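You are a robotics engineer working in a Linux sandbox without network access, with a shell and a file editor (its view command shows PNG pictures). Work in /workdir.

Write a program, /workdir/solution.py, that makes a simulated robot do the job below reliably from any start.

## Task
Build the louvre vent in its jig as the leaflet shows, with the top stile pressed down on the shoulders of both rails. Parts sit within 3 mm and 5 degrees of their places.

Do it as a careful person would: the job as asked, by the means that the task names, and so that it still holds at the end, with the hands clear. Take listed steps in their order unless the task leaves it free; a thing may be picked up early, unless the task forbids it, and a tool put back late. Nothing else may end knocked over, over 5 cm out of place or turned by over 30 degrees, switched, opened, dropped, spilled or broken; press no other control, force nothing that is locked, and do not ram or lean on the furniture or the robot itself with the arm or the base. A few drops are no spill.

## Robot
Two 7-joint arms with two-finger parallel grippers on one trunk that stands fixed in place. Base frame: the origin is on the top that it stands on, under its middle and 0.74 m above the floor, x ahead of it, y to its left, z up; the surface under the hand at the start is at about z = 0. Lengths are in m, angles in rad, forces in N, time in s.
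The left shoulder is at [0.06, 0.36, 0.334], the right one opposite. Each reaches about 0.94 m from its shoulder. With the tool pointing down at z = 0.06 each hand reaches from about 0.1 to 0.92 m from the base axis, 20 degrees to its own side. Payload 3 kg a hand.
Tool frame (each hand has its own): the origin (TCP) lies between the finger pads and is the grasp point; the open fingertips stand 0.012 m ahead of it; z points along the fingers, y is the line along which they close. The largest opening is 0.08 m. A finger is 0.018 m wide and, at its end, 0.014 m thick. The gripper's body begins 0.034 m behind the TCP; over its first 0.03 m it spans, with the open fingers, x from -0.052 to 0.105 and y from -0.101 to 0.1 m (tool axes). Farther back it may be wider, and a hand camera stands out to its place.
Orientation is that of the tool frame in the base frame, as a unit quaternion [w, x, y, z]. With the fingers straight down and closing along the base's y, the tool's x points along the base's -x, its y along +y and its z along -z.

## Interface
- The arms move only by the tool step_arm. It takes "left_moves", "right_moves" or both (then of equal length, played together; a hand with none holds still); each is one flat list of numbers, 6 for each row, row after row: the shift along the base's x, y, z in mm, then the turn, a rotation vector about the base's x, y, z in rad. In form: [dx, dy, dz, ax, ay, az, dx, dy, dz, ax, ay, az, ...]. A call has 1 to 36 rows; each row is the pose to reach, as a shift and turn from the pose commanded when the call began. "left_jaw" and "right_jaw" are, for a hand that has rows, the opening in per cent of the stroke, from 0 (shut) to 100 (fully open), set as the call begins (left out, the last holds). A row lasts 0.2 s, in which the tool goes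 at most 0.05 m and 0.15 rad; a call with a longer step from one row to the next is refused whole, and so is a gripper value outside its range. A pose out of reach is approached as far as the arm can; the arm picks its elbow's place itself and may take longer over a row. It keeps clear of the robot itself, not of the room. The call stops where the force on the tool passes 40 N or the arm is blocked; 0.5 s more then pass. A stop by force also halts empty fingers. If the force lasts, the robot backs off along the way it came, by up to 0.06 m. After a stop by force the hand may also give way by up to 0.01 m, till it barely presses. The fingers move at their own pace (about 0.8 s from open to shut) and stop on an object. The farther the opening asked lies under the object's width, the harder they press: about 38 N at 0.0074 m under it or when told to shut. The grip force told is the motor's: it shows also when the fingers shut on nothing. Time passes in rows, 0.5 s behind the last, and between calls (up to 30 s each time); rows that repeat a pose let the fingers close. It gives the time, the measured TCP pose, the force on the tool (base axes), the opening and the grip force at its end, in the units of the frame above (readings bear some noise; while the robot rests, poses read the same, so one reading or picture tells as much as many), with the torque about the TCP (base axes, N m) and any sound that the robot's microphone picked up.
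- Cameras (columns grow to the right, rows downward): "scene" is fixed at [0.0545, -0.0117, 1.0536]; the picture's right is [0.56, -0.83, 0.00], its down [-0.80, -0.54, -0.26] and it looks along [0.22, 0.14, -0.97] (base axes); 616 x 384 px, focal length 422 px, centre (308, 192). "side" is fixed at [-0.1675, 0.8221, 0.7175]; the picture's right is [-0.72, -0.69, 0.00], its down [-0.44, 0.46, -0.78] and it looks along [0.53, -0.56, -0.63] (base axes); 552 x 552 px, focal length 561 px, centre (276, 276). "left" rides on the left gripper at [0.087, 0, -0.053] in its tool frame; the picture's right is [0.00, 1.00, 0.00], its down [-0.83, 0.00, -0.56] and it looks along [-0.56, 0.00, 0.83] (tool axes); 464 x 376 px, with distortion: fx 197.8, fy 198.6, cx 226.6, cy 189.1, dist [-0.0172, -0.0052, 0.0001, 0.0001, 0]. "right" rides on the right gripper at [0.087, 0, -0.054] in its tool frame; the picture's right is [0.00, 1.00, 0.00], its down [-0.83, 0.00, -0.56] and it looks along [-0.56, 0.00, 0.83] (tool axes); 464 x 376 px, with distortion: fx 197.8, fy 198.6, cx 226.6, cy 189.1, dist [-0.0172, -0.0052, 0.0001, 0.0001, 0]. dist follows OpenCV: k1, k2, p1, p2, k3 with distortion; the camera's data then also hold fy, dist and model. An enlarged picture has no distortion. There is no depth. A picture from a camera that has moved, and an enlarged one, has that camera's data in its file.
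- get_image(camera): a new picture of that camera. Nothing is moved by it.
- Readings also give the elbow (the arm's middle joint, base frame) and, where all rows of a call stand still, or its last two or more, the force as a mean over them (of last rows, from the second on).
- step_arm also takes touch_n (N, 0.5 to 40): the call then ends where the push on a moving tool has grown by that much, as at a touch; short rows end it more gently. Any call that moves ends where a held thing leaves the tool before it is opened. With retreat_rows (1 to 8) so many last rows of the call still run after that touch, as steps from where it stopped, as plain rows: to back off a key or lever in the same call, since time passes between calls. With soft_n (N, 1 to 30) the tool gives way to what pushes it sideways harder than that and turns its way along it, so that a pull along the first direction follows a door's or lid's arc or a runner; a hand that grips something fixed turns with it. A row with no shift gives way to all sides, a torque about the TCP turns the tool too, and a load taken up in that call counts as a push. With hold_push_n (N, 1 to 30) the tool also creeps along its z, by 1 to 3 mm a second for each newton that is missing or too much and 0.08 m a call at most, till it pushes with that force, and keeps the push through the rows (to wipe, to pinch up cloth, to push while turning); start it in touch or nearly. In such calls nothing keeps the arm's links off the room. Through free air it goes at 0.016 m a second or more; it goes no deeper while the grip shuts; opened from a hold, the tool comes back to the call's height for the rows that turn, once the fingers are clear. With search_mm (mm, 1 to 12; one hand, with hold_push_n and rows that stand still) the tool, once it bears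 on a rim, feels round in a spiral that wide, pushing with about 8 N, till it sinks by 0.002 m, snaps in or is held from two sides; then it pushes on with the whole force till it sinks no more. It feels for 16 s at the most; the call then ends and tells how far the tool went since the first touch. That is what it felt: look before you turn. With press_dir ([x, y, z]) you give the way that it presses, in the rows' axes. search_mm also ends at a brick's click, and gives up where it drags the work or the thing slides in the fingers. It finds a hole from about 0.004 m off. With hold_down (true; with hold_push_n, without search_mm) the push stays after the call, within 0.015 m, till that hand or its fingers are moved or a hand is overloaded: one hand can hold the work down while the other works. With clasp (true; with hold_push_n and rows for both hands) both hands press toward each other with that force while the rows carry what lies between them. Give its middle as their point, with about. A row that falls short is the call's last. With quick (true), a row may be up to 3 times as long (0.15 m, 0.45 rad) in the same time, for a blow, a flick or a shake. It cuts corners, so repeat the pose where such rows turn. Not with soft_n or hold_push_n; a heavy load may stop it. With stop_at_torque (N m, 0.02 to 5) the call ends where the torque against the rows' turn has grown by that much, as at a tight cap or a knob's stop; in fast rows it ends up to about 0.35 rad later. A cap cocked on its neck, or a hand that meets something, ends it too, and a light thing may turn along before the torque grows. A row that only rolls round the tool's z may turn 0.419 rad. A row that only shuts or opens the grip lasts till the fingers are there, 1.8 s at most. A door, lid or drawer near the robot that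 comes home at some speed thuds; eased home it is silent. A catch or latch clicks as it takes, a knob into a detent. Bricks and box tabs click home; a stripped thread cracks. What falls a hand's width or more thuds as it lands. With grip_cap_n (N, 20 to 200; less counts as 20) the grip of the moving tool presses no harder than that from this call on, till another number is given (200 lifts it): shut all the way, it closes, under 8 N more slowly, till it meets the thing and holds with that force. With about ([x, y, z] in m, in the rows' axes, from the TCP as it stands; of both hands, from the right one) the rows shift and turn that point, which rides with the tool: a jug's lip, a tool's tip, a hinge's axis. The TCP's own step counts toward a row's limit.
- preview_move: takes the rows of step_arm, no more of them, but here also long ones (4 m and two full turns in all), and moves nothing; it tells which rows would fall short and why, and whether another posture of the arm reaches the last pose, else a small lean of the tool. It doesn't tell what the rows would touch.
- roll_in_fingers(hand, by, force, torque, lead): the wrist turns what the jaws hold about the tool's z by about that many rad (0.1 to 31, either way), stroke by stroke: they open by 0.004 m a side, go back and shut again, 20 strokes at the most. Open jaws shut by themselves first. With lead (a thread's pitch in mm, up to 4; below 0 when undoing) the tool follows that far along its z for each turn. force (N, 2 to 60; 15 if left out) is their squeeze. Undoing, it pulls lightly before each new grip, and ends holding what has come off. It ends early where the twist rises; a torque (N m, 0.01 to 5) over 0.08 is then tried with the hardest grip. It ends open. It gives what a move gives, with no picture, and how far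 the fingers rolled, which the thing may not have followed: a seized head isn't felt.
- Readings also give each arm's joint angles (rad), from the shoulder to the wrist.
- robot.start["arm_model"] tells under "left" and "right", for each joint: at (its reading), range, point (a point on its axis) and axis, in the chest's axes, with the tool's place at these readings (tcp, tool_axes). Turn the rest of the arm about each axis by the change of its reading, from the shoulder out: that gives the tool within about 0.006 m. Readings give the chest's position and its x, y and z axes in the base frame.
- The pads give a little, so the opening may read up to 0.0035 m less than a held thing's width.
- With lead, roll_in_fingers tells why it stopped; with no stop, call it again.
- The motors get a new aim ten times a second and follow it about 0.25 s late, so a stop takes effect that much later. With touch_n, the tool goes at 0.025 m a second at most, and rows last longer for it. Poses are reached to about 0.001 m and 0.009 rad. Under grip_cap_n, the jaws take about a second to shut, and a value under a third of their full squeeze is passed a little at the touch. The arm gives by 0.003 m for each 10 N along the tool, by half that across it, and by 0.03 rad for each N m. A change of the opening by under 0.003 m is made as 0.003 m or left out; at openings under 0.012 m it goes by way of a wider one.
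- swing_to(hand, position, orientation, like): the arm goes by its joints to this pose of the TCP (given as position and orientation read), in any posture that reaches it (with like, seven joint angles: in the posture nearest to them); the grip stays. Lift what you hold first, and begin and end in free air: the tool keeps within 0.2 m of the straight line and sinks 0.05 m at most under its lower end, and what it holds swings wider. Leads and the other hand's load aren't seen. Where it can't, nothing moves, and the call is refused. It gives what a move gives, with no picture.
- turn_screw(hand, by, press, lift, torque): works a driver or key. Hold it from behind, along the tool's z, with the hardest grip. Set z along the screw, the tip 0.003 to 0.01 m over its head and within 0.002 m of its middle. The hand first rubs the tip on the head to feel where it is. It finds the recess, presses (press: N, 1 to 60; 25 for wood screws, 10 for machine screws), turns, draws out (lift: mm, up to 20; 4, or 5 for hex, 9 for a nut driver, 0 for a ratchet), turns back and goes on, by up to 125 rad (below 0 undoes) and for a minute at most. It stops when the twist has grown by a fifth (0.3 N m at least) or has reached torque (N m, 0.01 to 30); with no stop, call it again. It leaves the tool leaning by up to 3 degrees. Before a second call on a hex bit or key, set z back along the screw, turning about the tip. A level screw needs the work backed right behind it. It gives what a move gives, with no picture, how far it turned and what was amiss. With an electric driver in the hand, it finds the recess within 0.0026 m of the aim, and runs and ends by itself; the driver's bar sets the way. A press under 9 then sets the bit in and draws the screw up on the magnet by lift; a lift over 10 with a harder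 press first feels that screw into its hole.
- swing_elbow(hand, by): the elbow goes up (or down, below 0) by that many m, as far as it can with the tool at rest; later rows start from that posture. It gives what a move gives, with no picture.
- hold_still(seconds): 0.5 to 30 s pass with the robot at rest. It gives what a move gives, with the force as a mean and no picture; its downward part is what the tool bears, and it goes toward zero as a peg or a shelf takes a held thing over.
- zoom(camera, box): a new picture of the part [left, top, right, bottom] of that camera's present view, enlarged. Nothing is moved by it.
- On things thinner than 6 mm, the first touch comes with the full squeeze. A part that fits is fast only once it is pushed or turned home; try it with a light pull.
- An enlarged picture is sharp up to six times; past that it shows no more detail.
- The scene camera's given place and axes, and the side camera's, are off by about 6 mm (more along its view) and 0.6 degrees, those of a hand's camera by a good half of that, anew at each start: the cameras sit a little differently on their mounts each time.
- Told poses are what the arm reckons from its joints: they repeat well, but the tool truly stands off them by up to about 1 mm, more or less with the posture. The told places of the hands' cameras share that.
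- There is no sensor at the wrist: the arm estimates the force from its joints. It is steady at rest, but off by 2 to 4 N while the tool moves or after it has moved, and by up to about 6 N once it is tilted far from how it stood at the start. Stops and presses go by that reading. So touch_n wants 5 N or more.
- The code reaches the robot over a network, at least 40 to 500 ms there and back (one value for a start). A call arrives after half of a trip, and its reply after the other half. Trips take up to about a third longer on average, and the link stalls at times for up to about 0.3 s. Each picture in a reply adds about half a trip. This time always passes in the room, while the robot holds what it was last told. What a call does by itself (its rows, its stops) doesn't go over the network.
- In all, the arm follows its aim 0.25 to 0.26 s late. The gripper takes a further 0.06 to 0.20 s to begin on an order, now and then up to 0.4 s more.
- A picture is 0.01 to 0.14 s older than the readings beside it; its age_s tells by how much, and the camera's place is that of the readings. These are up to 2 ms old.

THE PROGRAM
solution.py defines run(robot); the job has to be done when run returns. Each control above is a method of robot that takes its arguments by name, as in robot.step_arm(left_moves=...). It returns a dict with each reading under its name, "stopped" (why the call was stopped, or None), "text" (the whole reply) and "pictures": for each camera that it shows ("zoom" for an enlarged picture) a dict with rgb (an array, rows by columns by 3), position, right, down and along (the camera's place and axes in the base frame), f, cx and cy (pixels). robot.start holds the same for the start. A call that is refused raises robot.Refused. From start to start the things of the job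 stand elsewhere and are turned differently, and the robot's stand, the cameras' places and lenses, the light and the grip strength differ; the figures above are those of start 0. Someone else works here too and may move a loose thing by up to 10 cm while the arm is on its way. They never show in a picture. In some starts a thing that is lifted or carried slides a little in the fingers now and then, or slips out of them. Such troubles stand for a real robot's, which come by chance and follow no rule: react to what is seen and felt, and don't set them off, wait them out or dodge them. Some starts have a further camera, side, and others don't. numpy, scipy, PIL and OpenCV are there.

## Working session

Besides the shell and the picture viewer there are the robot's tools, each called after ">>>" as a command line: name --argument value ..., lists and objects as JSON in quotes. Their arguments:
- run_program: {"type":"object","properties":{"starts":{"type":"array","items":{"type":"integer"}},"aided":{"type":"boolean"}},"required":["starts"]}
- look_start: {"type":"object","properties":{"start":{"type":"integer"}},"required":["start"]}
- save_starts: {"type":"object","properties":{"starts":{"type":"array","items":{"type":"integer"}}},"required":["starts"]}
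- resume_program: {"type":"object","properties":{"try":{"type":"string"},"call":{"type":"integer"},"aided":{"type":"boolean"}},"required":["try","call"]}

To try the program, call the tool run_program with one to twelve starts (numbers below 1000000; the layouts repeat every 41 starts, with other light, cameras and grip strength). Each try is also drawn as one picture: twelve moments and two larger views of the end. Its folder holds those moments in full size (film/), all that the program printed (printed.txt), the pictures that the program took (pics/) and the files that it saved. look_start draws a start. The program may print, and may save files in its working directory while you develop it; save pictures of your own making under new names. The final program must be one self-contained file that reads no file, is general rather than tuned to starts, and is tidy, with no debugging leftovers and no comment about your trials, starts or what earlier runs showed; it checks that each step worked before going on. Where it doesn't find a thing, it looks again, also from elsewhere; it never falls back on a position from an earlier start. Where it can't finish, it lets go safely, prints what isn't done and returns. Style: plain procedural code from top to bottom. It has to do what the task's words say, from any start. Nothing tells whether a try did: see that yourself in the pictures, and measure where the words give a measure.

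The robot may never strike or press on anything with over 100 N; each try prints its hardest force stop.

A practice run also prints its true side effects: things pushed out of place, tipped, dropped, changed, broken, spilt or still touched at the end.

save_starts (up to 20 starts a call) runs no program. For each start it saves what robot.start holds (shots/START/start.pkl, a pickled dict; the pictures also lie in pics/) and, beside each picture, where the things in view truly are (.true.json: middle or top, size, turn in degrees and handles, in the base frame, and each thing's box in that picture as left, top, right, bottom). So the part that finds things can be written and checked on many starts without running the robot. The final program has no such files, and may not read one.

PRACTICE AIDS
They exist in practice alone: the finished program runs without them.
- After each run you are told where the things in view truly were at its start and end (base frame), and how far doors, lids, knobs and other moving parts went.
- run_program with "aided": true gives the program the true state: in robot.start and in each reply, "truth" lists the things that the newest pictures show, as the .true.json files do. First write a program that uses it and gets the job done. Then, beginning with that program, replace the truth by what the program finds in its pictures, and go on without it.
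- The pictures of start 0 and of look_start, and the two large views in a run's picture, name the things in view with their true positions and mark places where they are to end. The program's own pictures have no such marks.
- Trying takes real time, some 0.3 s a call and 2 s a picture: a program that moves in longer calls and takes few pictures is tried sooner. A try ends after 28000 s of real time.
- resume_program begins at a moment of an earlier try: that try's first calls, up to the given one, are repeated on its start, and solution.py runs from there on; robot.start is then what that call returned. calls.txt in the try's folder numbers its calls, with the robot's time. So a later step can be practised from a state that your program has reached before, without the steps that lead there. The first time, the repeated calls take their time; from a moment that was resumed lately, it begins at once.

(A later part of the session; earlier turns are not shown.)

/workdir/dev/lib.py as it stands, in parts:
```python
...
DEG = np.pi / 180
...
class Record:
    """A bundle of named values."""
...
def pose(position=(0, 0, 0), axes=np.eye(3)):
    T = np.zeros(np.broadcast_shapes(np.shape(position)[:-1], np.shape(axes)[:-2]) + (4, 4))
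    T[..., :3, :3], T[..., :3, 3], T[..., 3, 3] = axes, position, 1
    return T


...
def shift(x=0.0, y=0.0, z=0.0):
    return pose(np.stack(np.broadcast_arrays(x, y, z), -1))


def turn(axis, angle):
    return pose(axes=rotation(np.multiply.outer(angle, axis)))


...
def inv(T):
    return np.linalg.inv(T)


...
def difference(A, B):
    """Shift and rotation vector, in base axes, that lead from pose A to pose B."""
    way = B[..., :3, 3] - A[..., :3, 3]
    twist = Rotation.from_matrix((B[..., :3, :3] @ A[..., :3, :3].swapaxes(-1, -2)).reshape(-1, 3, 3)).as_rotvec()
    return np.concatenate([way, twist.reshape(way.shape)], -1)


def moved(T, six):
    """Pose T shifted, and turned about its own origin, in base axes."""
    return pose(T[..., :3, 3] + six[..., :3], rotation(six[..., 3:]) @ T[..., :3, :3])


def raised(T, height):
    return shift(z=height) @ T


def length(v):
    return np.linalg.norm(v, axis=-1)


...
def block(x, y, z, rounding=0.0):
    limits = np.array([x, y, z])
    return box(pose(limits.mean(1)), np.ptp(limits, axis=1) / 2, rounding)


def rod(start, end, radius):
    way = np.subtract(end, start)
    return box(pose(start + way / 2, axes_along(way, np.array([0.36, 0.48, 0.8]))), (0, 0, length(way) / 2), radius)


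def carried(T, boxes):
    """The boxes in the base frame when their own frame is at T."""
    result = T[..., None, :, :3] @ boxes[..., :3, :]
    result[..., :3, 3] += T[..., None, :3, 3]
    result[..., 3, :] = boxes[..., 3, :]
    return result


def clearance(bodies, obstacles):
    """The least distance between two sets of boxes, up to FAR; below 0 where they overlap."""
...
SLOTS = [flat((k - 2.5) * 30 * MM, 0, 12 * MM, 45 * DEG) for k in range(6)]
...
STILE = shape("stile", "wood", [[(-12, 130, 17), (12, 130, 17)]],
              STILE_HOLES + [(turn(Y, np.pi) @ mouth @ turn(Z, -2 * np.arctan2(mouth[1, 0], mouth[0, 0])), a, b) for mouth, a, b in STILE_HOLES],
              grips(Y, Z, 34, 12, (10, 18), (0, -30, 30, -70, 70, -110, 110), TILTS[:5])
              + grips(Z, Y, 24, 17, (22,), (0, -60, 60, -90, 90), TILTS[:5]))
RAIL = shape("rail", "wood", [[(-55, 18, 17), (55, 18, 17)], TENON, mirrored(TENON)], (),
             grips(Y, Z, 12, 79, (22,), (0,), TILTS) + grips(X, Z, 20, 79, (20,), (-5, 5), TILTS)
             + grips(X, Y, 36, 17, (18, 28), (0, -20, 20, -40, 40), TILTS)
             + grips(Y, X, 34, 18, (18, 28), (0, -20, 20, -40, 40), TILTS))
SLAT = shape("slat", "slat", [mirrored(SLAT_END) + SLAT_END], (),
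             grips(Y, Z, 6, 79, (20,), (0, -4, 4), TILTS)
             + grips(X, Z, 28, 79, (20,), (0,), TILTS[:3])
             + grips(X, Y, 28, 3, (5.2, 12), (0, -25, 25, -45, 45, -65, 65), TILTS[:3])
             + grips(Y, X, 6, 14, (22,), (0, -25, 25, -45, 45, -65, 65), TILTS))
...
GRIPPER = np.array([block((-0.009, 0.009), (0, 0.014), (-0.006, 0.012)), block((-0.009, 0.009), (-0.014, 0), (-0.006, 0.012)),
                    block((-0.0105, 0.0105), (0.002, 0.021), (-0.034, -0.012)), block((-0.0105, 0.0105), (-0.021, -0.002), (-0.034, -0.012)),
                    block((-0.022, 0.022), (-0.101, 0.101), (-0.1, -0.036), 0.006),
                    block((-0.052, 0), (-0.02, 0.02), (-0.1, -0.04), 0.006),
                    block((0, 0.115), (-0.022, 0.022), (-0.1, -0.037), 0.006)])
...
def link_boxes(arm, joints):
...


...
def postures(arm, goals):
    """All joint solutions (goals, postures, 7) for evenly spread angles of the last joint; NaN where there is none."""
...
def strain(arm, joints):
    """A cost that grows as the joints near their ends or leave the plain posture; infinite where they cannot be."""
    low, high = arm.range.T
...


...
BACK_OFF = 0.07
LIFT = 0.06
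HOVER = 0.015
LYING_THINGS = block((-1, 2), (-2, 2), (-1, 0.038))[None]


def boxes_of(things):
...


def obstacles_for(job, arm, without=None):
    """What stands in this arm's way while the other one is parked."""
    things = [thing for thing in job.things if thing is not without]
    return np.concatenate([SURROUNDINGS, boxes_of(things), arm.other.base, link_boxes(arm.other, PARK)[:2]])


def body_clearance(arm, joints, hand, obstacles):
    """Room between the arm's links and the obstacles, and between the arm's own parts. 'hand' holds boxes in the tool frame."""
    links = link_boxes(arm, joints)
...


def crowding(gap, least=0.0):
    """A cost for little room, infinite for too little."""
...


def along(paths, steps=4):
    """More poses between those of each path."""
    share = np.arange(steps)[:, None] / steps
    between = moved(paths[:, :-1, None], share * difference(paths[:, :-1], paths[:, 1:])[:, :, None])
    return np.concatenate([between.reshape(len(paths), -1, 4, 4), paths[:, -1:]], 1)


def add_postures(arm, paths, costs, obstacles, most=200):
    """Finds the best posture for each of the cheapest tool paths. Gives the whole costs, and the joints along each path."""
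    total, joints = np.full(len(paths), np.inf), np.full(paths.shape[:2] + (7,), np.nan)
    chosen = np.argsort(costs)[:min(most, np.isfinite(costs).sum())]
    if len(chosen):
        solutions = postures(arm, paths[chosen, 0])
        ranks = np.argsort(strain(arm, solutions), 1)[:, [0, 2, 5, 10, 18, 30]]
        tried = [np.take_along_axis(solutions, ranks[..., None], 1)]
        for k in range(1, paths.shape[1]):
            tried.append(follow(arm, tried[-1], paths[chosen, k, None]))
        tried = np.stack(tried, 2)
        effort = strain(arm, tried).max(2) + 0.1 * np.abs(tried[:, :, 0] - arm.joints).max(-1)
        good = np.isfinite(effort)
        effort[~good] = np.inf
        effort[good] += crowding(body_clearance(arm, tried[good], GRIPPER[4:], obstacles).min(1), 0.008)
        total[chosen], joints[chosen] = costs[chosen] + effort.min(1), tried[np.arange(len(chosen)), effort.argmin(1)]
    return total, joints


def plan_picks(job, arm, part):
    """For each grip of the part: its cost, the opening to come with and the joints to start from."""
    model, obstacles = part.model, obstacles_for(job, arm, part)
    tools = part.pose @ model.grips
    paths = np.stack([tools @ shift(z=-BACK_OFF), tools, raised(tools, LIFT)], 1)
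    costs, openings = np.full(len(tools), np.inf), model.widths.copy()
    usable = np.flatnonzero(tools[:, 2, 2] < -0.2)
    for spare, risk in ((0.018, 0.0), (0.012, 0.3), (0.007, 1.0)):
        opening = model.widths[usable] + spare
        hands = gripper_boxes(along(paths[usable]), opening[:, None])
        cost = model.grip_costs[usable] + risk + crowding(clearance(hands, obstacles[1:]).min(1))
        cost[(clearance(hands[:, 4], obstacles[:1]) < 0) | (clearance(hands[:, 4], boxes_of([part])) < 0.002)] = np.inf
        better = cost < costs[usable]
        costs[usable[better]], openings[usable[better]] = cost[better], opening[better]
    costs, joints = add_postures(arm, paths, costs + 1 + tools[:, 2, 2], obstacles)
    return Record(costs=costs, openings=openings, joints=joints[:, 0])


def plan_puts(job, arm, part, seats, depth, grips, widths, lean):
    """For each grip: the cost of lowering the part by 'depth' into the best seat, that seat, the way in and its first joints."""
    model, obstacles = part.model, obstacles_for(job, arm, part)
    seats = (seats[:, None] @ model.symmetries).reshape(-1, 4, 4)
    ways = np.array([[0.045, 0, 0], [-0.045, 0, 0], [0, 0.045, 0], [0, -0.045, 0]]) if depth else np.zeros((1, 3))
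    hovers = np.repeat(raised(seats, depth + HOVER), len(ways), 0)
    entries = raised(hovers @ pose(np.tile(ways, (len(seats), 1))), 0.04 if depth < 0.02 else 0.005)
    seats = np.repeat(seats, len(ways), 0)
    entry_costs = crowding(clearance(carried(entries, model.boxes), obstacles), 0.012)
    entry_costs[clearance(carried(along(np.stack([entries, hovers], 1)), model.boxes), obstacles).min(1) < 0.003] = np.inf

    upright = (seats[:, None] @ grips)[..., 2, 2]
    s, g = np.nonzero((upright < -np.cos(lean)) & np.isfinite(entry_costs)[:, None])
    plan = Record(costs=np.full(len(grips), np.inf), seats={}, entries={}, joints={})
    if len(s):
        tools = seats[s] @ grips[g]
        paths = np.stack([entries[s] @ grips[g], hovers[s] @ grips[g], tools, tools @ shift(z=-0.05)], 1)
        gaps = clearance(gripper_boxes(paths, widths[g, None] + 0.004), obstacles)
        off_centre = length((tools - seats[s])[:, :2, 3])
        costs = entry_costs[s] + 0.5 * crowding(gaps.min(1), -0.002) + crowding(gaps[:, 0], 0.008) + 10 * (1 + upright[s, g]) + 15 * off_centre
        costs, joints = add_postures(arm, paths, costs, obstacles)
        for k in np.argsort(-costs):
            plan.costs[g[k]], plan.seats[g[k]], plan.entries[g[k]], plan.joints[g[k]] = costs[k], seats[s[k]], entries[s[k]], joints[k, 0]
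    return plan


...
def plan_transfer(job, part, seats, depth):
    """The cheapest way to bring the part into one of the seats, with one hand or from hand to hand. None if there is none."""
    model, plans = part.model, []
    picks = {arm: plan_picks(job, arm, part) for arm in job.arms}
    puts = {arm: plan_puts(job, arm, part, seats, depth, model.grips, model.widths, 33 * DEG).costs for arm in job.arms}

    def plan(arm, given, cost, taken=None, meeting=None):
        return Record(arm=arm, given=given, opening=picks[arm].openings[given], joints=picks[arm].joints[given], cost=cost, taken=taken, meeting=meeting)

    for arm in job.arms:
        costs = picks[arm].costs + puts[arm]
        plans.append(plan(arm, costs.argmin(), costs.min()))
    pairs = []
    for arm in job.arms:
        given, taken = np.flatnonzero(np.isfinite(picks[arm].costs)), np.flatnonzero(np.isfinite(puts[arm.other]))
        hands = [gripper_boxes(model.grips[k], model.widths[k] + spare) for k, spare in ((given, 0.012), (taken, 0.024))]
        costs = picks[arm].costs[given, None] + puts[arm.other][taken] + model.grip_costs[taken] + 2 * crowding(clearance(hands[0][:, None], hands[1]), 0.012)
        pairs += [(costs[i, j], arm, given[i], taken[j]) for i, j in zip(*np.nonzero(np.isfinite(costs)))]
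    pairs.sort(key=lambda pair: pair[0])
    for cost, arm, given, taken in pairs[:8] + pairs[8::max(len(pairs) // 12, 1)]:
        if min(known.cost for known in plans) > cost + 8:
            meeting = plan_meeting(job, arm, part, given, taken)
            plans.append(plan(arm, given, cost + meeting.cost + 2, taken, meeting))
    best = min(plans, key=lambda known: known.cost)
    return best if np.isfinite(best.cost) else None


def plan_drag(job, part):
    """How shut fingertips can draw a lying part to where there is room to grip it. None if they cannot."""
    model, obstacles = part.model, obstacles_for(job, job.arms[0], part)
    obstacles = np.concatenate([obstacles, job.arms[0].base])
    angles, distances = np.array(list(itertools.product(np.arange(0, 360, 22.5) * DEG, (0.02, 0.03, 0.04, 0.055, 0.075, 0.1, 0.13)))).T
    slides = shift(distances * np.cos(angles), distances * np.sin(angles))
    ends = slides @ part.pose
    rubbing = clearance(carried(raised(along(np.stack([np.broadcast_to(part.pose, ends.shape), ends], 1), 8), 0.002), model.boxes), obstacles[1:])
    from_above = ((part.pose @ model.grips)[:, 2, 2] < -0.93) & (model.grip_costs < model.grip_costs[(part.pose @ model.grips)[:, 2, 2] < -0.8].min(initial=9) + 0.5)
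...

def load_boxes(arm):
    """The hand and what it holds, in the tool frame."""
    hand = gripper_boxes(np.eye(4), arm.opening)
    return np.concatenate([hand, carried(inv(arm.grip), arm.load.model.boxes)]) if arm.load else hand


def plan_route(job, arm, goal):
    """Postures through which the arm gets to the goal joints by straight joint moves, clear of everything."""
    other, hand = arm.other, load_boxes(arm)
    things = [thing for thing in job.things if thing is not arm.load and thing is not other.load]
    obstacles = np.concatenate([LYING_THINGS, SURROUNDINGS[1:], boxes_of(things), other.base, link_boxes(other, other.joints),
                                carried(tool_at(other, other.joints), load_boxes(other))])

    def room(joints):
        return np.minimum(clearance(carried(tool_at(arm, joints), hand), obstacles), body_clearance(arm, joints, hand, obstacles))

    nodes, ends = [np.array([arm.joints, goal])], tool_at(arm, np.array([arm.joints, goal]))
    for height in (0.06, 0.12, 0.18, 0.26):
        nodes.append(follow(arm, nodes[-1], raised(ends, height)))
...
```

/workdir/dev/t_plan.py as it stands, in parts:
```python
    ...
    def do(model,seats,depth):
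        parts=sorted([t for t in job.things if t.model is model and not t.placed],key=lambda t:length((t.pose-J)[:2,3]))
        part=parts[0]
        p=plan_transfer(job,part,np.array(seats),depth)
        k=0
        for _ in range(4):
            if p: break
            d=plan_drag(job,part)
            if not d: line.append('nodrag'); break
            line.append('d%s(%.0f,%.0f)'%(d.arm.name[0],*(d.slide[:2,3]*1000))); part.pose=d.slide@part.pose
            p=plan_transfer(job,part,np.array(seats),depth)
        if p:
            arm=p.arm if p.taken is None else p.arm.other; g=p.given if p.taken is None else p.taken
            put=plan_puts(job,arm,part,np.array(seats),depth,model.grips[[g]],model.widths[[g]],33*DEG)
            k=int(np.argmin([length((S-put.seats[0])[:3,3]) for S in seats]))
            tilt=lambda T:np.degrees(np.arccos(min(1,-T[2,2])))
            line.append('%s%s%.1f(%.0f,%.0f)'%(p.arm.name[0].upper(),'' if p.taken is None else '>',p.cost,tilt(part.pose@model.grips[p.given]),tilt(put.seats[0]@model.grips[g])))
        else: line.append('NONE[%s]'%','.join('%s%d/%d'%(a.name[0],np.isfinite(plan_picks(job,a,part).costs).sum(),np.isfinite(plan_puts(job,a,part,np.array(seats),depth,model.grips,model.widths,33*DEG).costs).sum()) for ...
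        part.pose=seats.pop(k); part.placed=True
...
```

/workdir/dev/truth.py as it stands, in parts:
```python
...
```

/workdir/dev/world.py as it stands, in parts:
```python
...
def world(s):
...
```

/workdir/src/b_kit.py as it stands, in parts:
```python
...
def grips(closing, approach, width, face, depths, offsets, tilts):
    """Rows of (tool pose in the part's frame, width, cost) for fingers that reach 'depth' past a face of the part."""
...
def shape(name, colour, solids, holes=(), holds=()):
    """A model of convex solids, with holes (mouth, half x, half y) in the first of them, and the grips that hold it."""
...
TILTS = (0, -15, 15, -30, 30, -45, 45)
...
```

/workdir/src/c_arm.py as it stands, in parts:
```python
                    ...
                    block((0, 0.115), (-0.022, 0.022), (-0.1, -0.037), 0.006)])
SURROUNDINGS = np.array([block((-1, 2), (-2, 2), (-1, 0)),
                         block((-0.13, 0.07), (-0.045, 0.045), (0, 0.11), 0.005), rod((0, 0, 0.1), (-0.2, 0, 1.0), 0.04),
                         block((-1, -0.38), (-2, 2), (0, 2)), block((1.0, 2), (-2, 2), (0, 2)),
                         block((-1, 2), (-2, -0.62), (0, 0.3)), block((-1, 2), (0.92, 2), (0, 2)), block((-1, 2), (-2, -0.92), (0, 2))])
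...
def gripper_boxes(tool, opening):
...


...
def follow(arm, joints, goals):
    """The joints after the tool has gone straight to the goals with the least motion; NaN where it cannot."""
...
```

View /workdir/view/g.png

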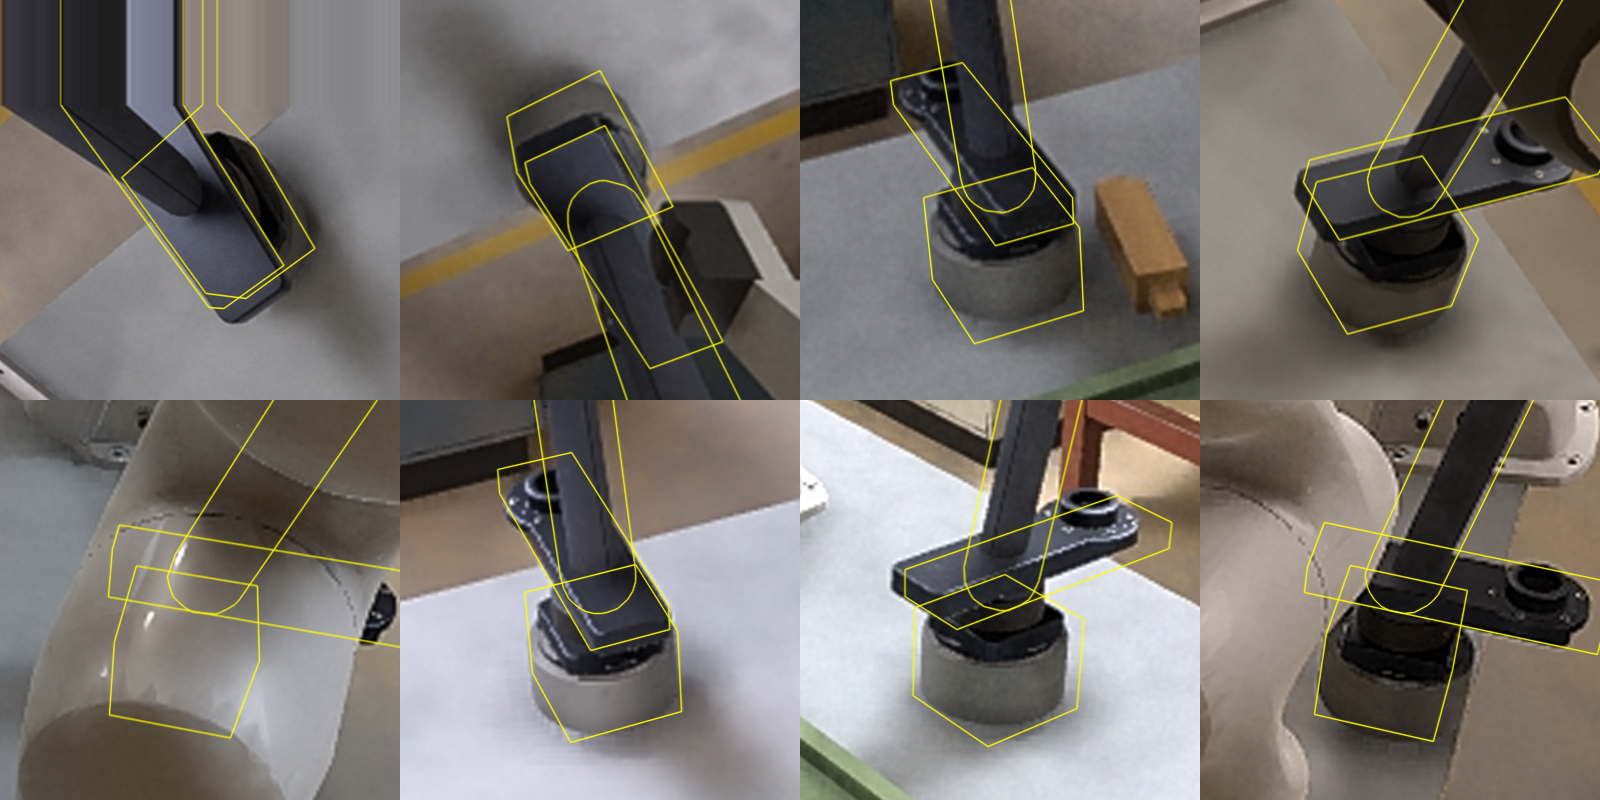

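```bash
cd /workdir/src; python3 - <<'E'
s=open('c_arm.py').read()
a=s.index("SURROUNDINGS ="); b=s.index("PARK =")
s=s[:a]+'''TABLE = block((-1, 2), (-2, 2), (-1, 0))[None]
CAMERA_POST = np.array([rod((0, 0, 0), (0, 0, 0.045), 0.052), block((-0.13, 0.07), (-0.03, 0.03), (0.08, 0.125)), rod((-0.005, 0, 0.1), (-0.2, 0, 1), 0.028)])
OUT_OF_BOUNDS = np.array([block((-1, -0.38), (-2, 2), (0, 2)), block((1, 2), (-2, 2), (0, 2)), block((-1, 2), (0.92, 2), (0, 2)),
                          block((-1, 2), (-2, -0.92), (0, 2)), block((-1, 2), (-2, -0.62), (0, 0.3))])
'''+s[b:]
open('c_arm.py','w').write(s)
s=open('d_plan.py').read()
s=s.replace('''    """What stands in this arm's way while the other one is parked."""''','''    """What stands in this arm's way while the other one is parked; the table comes first."""''')
s=s.replace("np.concatenate([SURROUNDINGS, boxes_of(things)","np.concatenate([TABLE, CAMERA_POST, OUT_OF_BOUNDS, boxes_of(things)")
s=s.replace("LYING_THINGS, SURROUNDINGS[1:],","LYING_THINGS, CAMERA_POST, OUT_OF_BOUNDS,")
a=s.index("def plan_picks"); b=s.index("def plan_puts")
s=s[:a]+'''def plan_picks(job, arm, part, places, numbers, most=200):
    """For the part at these places and its grips of these numbers: the cost, the opening to come with and the joints to start from."""
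    model, obstacles = part.model, obstacles_for(job, arm, part)
    tools = places @ model.grips[numbers]
    paths = np.stack([tools @ shift(z=-BACK_OFF), tools, raised(tools, LIFT)], 1)
    costs, openings = np.full(len(tools), np.inf), np.zeros(len(tools))
    usable = np.flatnonzero((tools[:, 2, 2] < -0.2) & (clearance(gripper_boxes(model.grips[numbers], model.widths[numbers] + 0.006), model.boxes) > 0.002))
    for spare, risk in ((0.018, 0.0), (0.012, 0.3), (0.007, 1.0)):
        opening = model.widths[numbers[usable]] + spare
        hands = gripper_boxes(along(paths[usable], 3), opening[:, None])
        cost = model.grip_costs[numbers[usable]] + risk + crowding(clearance(hands, obstacles[1:]).min(1))
        better = (cost < costs[usable]) & (clearance(hands[:, 3], TABLE) > 0)
        costs[usable[better]], openings[usable[better]] = cost[better], opening[better]
    costs, joints = add_postures(arm, paths, costs + 1 + tools[:, 2, 2], obstacles, most)
    return Record(costs=costs, openings=openings, joints=joints[:, 0])


'''+s[b:]
s=s.replace("""    share = np.arange(steps)[:, None] / steps
    between = moved(paths[:, :-1, None], share * difference(paths[:, :-1], paths[:, 1:])[:, :, None])
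    return np.concatenate([between.reshape(len(paths), -1, 4, 4), paths[:, -1:]], 1)""","""    share = np.arange(steps)[:, None] / steps
    between = moved(paths[:, :-1, None], share * difference(paths[:, :-1], paths[:, 1:])[:, :, None])
    return np.concatenate([between.reshape(len(paths), steps * (paths.shape[1] - 1), 4, 4), paths[:, -1:]], 1)""")
s=s.replace("plan_picks(job, arm, part) for arm","plan_picks(job, arm, part, part.pose, np.arange(len(model.grips))) for arm")
a=s.index("def plan_drag"); b=s.index("def load_boxes")
s=s[:a]+'''def plan_drag(job, part, seats, depth):
    """How shut fingertips can draw a lying part to where it can be gripped, or nearer to such a place. None if they cannot."""
    model, lengthwise = part.model, np.argmax(part.model.half)
    obstacles = np.concatenate([obstacles_for(job, job.arms[0], part)[1:], job.arms[0].base])
    angles, distances = np.array(list(itertools.product(np.arange(0, 360, 22.5) * DEG, (0.02, 0.03, 0.04, 0.055, 0.075, 0.1, 0.14, 0.19)))).T
    slides = shift(distances * np.cos(angles), distances * np.sin(angles))
    ends = slides @ part.pose
    rubbing = clearance(carried(raised(along(np.stack([np.broadcast_to(part.pose, ends.shape), ends], 1), 10), 0.002), model.boxes), obstacles)
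    free = (rubbing.min(1) > np.minimum(rubbing[:, 0], 0.004) - 0.001) & np.all(np.abs(ends[:, :2, 3] - [0.3, 0.05]) < [0.32, 0.52], 1)
    slides, ends = slides[free], ends[free]
    from_above = np.argsort(model.grip_costs + 12 * (part.pose @ model.grips)[:, 2, 2])[:12]
    if not len(ends) or abs(part.pose[2, lengthwise]) > 0.5:
        return None
    room = clearance(gripper_boxes(ends[:, None] @ model.grips[from_above], model.widths[from_above] + 0.018), obstacles).max(1)
    gripping = np.full(len(ends), 8.0)
    for arm in job.arms:
        if np.isfinite(plan_puts(job, arm.other, part, seats, depth, model.grips, model.widths, LEAN).costs).any():
            picks = plan_picks(job, arm, part, np.repeat(ends, len(from_above), 0), np.tile(from_above, len(ends)), 600)
            gripping = np.minimum(gripping, picks.costs.reshape(len(ends), -1).min(1))
    worth = gripping - 150 * np.minimum(room, 0.02) + 4 * length(ends[:, :2, 3] - [0.42, 0]) + 6 * distances[free]

    shares, yaws, tilts, k = np.array(list(itertools.product((0, -0.3, 0.3, -0.6, 0.6), np.arange(0, 360, 22.5) * DEG,
                                                             np.array(TILTS[:5]) * DEG, np.argsort(worth)[:8]))).T
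    k, best = k.astype(int), Record(cost=np.inf)
    height = np.delete(np.abs(part.pose[2, :3]) * model.half, lengthwise).sum() + 0.009 * np.abs(np.sin(tilts)) + 0.014 * abs(part.pose[2, lengthwise])
    spots = part.pose[:3, 3] + np.outer(shares * model.half[lengthwise], part.pose[:3, lengthwise]) + np.outer(height, Z)
    tools = pose(spots) @ turn(Z, yaws) @ turn(Y, np.pi + tilts) @ shift(z=-0.012)
    paths = np.stack([raised(tools, BACK_OFF), tools, slides[k] @ tools, raised(slides[k] @ tools, BACK_OFF)], 1)
    for arm in job.arms:
        obstacles = obstacles_for(job, arm, part)
        costs = worth[k] + 4 * np.abs(shares) + 3 * np.abs(tilts) + crowding(clearance(gripper_boxes(along(paths, 3), 0.0), obstacles[1:]).min(1), 0.001)
        costs, joints = add_postures(arm, paths, costs, obstacles, 600)
        n = costs.argmin()
        if costs[n] < best.cost:
            best = Record(cost=costs[n], arm=arm, joints=joints[n, 0], spot=inv(part.pose) @ tools[n], slide=slides[k[n]])
    return best if np.isfinite(best.cost) else None


'''+s[b:]
s=s.replace("33 * DEG","LEAN").replace("HOVER = 0.015\n","HOVER = 0.015\nLEAN = 33 * DEG\n")
open('d_plan.py','w').write(s)
s=open('../dev/t_plan.py').read()
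s=s.replace("plan_drag(job,part)","plan_drag(job,part,np.array(seats),depth)").replace("plan_picks(job,a,part)","plan_picks(job,a,part,part.pose,np.arange(len(model.grips)))")
open('../dev/t_plan.py','w').write(s)
E
cat a_geom.py b_kit.py c_arm.py d_plan.py > ../dev/lib.py; cd ../dev; export OMP_NUM_THREADS=1 OPENBLAS_NUM_THREADS=1; (timeout 570 python3 t_plan.py 8 5 12 16  > /tmp/a.txt 2>&1 &  timeout 570 python3 t_plan.py 27 9 13 22 > /tmp/b.txt 2>&1; wait); sort -n /tmp/a.txt /tmp/b.txt | sed 's/(0,0)//g'
```

```text
5 [0.335 0.   ] L2.0 L1.0 R1.1 L1.2 R1.1 L1.2 R1.2 L>7.4 L>8.9(45,0) dr(-39,39) R1.7 32s
8 [0.285 0.15 ] R1.8 R1.1 R1.0 R1.7 R1.1 L1.6 R1.2 dr(-75,0) R>6.0 nodrag NONE[l0/12,r0/40] L>9.6(15,0) 41s
9 [0.335 0.   ] L1.8 L1.0 R1.1 L1.2 R1.1 L1.2 R1.2 R>6.2 L>5.9 R>12.6(30,15) 22s
12 [0.185 0.05 ] R1.3 L2.5(15,15) L2.8(15,15) L2.4 L1.5 L2.2 L1.2 L>6.4 L>8.6(45,15) dr(-40,0) R1.2 32s
13 [0.335 0.1  ] R1.6 R1.1 R1.0 L1.3 R1.1 L1.2 R1.1 L>5.7 R>6.5 dl(-51,-21) R1.2 37s
16 [0.135 0.1  ] R2.6 L>7.6 R3.4(15,15) L4.3(15,15) L3.0(15,15) L5.4(15,15) L1.7 R>6.7 L>10.4(30,30) R1.2 19s
22 [0.135 0.1  ] R1.5 L>7.6 R3.4(15,15) L4.6(15,15) L3.0(15,15) L5.5(15,15) L1.7 R>6.7 L>9.8(0,30) R2.3 16s
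27 [0.185 0.   ] R3.6 L2.2 L1.7 L2.4 L1.2 L5.0(15,15) L1.2 nodrag NONE[l0/20,r0/20] L>7.8(45,0) R1.5 25s
```

```bash
cd /workdir/dev; cat > t_dbg.py <<'E'
from world import *
import lib
np.seterr(all='ignore'); np.set_printoptions(precision=3,suppress=True,linewidth=200)
for s,xy in ((8,(0.208,0.363)),(27,(0.029,0.09))):
    job=world(s); B=raised(job.jig.pose,0.024)
    st=min([t for t in job.things if t.model is STILE],key=lambda t:t.pose[0,3]); st.pose=B
    for t,S in zip([t for t in job.things if t.model is SLAT],SLOTS): t.pose=B@S@shift(z=0.055)
    part=min([t for t in job.things if t.model is RAIL],key=lambda t:length(t.pose[:2,3]-xy))
    for a in job.arms:
        obs=obstacles_for(job,a,part)
        yaws,tilts=np.array(list(itertools.product(np.arange(0,360,22.5)*DEG,np.array([0,-15,15,-30,30,-45,45])*DEG))).T
        tools=pose(part.pose[:3,3]+Z*0.02)@turn(Z,yaws)@turn(Y,np.pi+tilts)@shift(z=-0.012)
        hc=clearance(gripper_boxes(tools,0.0),obs[1:]); Q=postures(a,tools); sn=strain(a,Q)
        res=[]
        for k in np.flatnonzero((hc>0)&np.isfinite(sn.min(1))):
            q=Q[k][np.isfinite(sn[k])]; bc=body_clearance(a,q,GRIPPER[4:],obs)
            res.append((bc.max(),yaws[k]/DEG,tilts[k]/DEG,hc[k],sn[k][np.isfinite(sn[k])][bc.argmax()],q[bc.argmax()]))
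        print(s,a.name,(hc>0).sum(),len(res))
        for r in sorted(res,key=lambda r:-r[0])[:4]: print('  ',np.array(r[:5]),r[5],clearance(link_boxes(a,r[5])[:,None],obs))
E
python3 t_dbg.py
```

```text
8 left 98 60
   [  0.025 180.    -15.      0.019   3.655] [ 2.745 -0.368 -2.625  2.771  2.686 -0.344  0.566] [0.03 0.03 0.03 0.03 0.03 0.03 0.03 0.03]
   [  0.021 202.5   -15.      0.019   2.751] [ 2.482 -0.386 -2.491  2.776  2.712 -0.329  0.801] [0.03 0.03 0.03 0.03 0.03 0.03 0.03 0.03]
   [  0.02  157.5   -15.      0.021   2.655] [-2.489 -0.39   2.465  2.78  -2.701 -0.326 -0.844] [0.03 0.03 0.03 0.03 0.03 0.03 0.03 0.03]
   [ 0.015  0.    45.     0.016  2.581] [ 2.64  -0.186 -2.708  2.909 -0.142  0.857  0.096] [0.03 0.03 0.03 0.03 0.03 0.03 0.03 0.03]
8 right 16 12
   [ 0.022  0.    45.     0.015  0.896] [ 1.274  1.321 -0.224  0.743  0.929  1.531  0.919] [0.03  0.03  0.03  0.022 0.03  0.029 0.03  0.03 ]
   [  0.022 180.    -15.      0.019   0.289] [ 0.738  1.298  0.946  1.189 -0.75   1.112 -1.549] [0.03  0.03  0.03  0.022 0.024 0.022 0.03  0.03 ]
   [  0.014 202.5   -15.      0.019   0.496] [ 0.767  1.447  1.139  1.008 -0.966  1.359 -1.902] [0.03  0.03  0.03  0.03  0.014 0.03  0.03  0.03 ]
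   [  0.012 157.5   -15.      0.02    0.15 ] [ 0.88   1.068  0.594  1.363 -0.347  0.82  -1.314] [0.03  0.03  0.03  0.015 0.015 0.012 0.03  0.03 ]
27 left 14 9
   [  0.026 292.5   -15.      0.007   1.377] [ 1.911  0.169 -0.337  2.798 -2.45   0.074 -3.43 ] [0.03  0.03  0.03  0.03  0.03  0.029 0.03  0.03 ]
   [  0.026 247.5   -15.      0.012   2.581] [-2.717 -0.334 -2.285  2.818 -2.481  0.124  1.742] [0.03  0.03  0.03  0.03  0.03  0.029 0.03  0.03 ]
   [  0.025 270.    -15.      0.017   3.455] [ 1.365  0.179  0.19   2.773 -2.762  0.074 -3.548] [0.03  0.03  0.03  0.029 0.03  0.03  0.03  0.03 ]
   [  0.015 225.    -30.      0.012   2.305] [-2.59  -0.198 -2.138  2.9    2.369  0.311 -3.195] [0.03  0.03  0.03  0.03  0.03  0.03  0.03  0.015]
27 right 11 11
   [  0.029 247.5   -15.      0.012   0.801] [ 0.195  1.547  1.382  2.248 -1.42   1.49  -1.902] [0.03  0.03  0.03  0.03  0.03  0.029 0.029 0.03 ]
   [  0.02  292.5   -30.      0.004   1.357] [-2.663 -1.465 -1.773  2.03  -1.3    1.797 -2.607] [0.03  0.03  0.03  0.028 0.022 0.03  0.02  0.03 ]
   [  0.015 270.    -15.      0.017   0.587] [ 0.267  1.454  1.366  2.23  -1.395  1.5   -2.255] [0.03  0.03  0.03  0.03  0.015 0.03  0.028 0.03 ]
   [  0.015 225.    -30.      0.012   0.137] [ 1.159  0.495  0.356  2.246  0.23   0.843 -2.607] [0.03  0.03  0.03  0.03  0.03  0.03  0.028 0.015]
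```

```bash
cd /workdir/src; python3 - <<'E'
s=open('d_plan.py').read()
a=s.index("def add_postures"); b=s.index("def plan_picks")
s=s[:a]+'''def add_postures(arm, paths, costs, obstacles, most=150):
    """Finds the best posture for each of the cheapest tool paths. Gives the whole costs, and the joints along each path."""
    def effort(joints):
        result = strain(arm, joints)
        good = np.isfinite(result)
        result[good] += crowding(body_clearance(arm, joints[good], GRIPPER[4:], obstacles), 0.008)
        return np.where(good, result + 0.1 * np.abs(joints - arm.joints).max(-1), np.inf)

    def best_of(joints, ratings, ranks):
        return np.take_along_axis(joints, np.argsort(ratings, 1)[:, ranks, None], 1)

    total, joints = np.full(len(paths), np.inf), np.full(paths.shape[:2] + (7,), np.nan)
    chosen = np.argsort(costs)[:min(most, np.isfinite(costs).sum())]
    if len(chosen):
        tried = postures(arm, paths[chosen, 1])
        tried = best_of(tried, strain(arm, tried), np.r_[0:12, 12:48:2])
        tried = best_of(tried, effort(tried), [0, 1, 3, 7])
        tried = [follow(arm, tried, paths[chosen, :1]), tried]
        for k in range(2, paths.shape[1]):
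            tried.append(follow(arm, tried[-1], paths[chosen, k, None]))
        tried = np.stack(tried, 2)
        efforts = effort(tried).max(2)
        total[chosen], joints[chosen] = costs[chosen] + efforts.min(1), tried[np.arange(len(chosen)), efforts.argmin(1)]
    return total, joints


'''+s[b:]
s=s.replace("most=200","most=150")
a=s.index("    shares, yaws, tilts, k ="); b=s.index("def load_boxes")
s=s[:a]+'''    shares, yaws, tilts = np.array(list(itertools.product((0, -0.3, 0.3, -0.6, 0.6), np.arange(0, 360, 22.5) * DEG, np.array(TILTS[:5]) * DEG))).T
    height = np.delete(np.abs(part.pose[2, :3]) * model.half, lengthwise).sum() + 0.009 * np.abs(np.sin(tilts)) + 0.014 * abs(part.pose[2, lengthwise])
    spots = part.pose[:3, 3] + np.outer(shares * model.half[lengthwise], part.pose[:3, lengthwise]) + np.outer(height, Z)
    tools = pose(spots) @ turn(Z, yaws) @ turn(Y, np.pi + tilts) @ shift(z=-0.012)
    touches, best = np.stack([tools @ shift(z=-BACK_OFF), tools], 1), Record(cost=np.inf)
    for arm in job.arms:
        obstacles = obstacles_for(job, arm, part)

        def rated(paths, costs):
            gaps = clearance(gripper_boxes(along(paths, 3), 0.0), obstacles[1:]).min(1)
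            return add_postures(arm, paths, costs + crowding(gaps, 0.001), obstacles, 400)

        handling = 4 * np.abs(shares) + 3 * np.abs(tilts)
        t, s = np.array(list(itertools.product(np.argsort(rated(touches, handling)[0])[:12], range(len(slides))))).T
        costs, joints = rated(np.concatenate([touches[t], slides[s, None] @ touches[t, ::-1]], 1), handling[t] + worth[s])
        n = costs.argmin()
        if costs[n] < best.cost:
            best = Record(cost=costs[n], arm=arm, joints=joints[n, 0], spot=inv(part.pose) @ tools[t[n]], slide=slides[s[n]])
    return best if np.isfinite(best.cost) else None


'''+s[b:]
open('d_plan.py','w').write(s)
E
cat a_geom.py b_kit.py c_arm.py d_plan.py > ../dev/lib.py; cd ../dev; export OMP_NUM_THREADS=1 OPENBLAS_NUM_THREADS=1; (timeout 570 python3 t_plan.py 8 5 12 16  > /tmp/a.txt 2>&1 &  timeout 570 python3 t_plan.py 27 9 13 22 > /tmp/b.txt 2>&1; wait); sort -n /tmp/a.txt /tmp/b.txt | sed 's/(0,0)//g'
```

```text
5 [0.335 0.   ] R2.0 L1.1 R1.2 L1.2 R1.1 L1.4 R1.2 L>7.4 L>9.8(45,0) dr(-39,39) R1.5 37s
8 [0.285 0.15 ] R1.8 R1.1 R1.2 R1.7 R1.1 L1.6 R1.2 dr(-55,0) R>6.4 dr(-0,-30) dr(-15,-37) R>10.7(0,15) L>9.8 41s
9 [0.335 0.   ] L1.8 L1.1 R1.2 L1.2 R1.1 L1.4 R1.2 R>6.2 L>5.9 R>13.0(30,15) 19s
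12 [0.185 0.05 ] R1.4 L2.5(15,15) L2.7 L2.2 L1.5 L1.9 L1.2 R>6.4 L>7.8(45,0) dr(-40,0) R1.2 36s
13 [0.335 0.1  ] R1.6 R1.1 R1.0 L1.3 R1.1 L1.2 L1.1 L>5.7 R>6.6(15,0) dl(-51,-21) R1.1 38s
16 [0.135 0.1  ] R2.5 L>7.4 R3.1(15,15) L4.3(15,15) L2.9(15,15) L4.4(15,15) L1.7 R>6.6 L>10.4(30,30) R1.3 18s
22 [0.135 0.1  ] R1.4 L>7.4 R3.1(15,15) L4.3(15,15) L2.9(15,15) L4.4(15,15) L1.7 R>6.6 L>9.9(0,30) R2.4 22s
27 [0.185 0.   ] R3.6 L2.1 L1.6 L1.9 L1.2 L>9.2(15,0) L1.2 dr(0,20) dr(15,37) R>8.4(15,0) L>7.8(45,0) R1.4 31s
```

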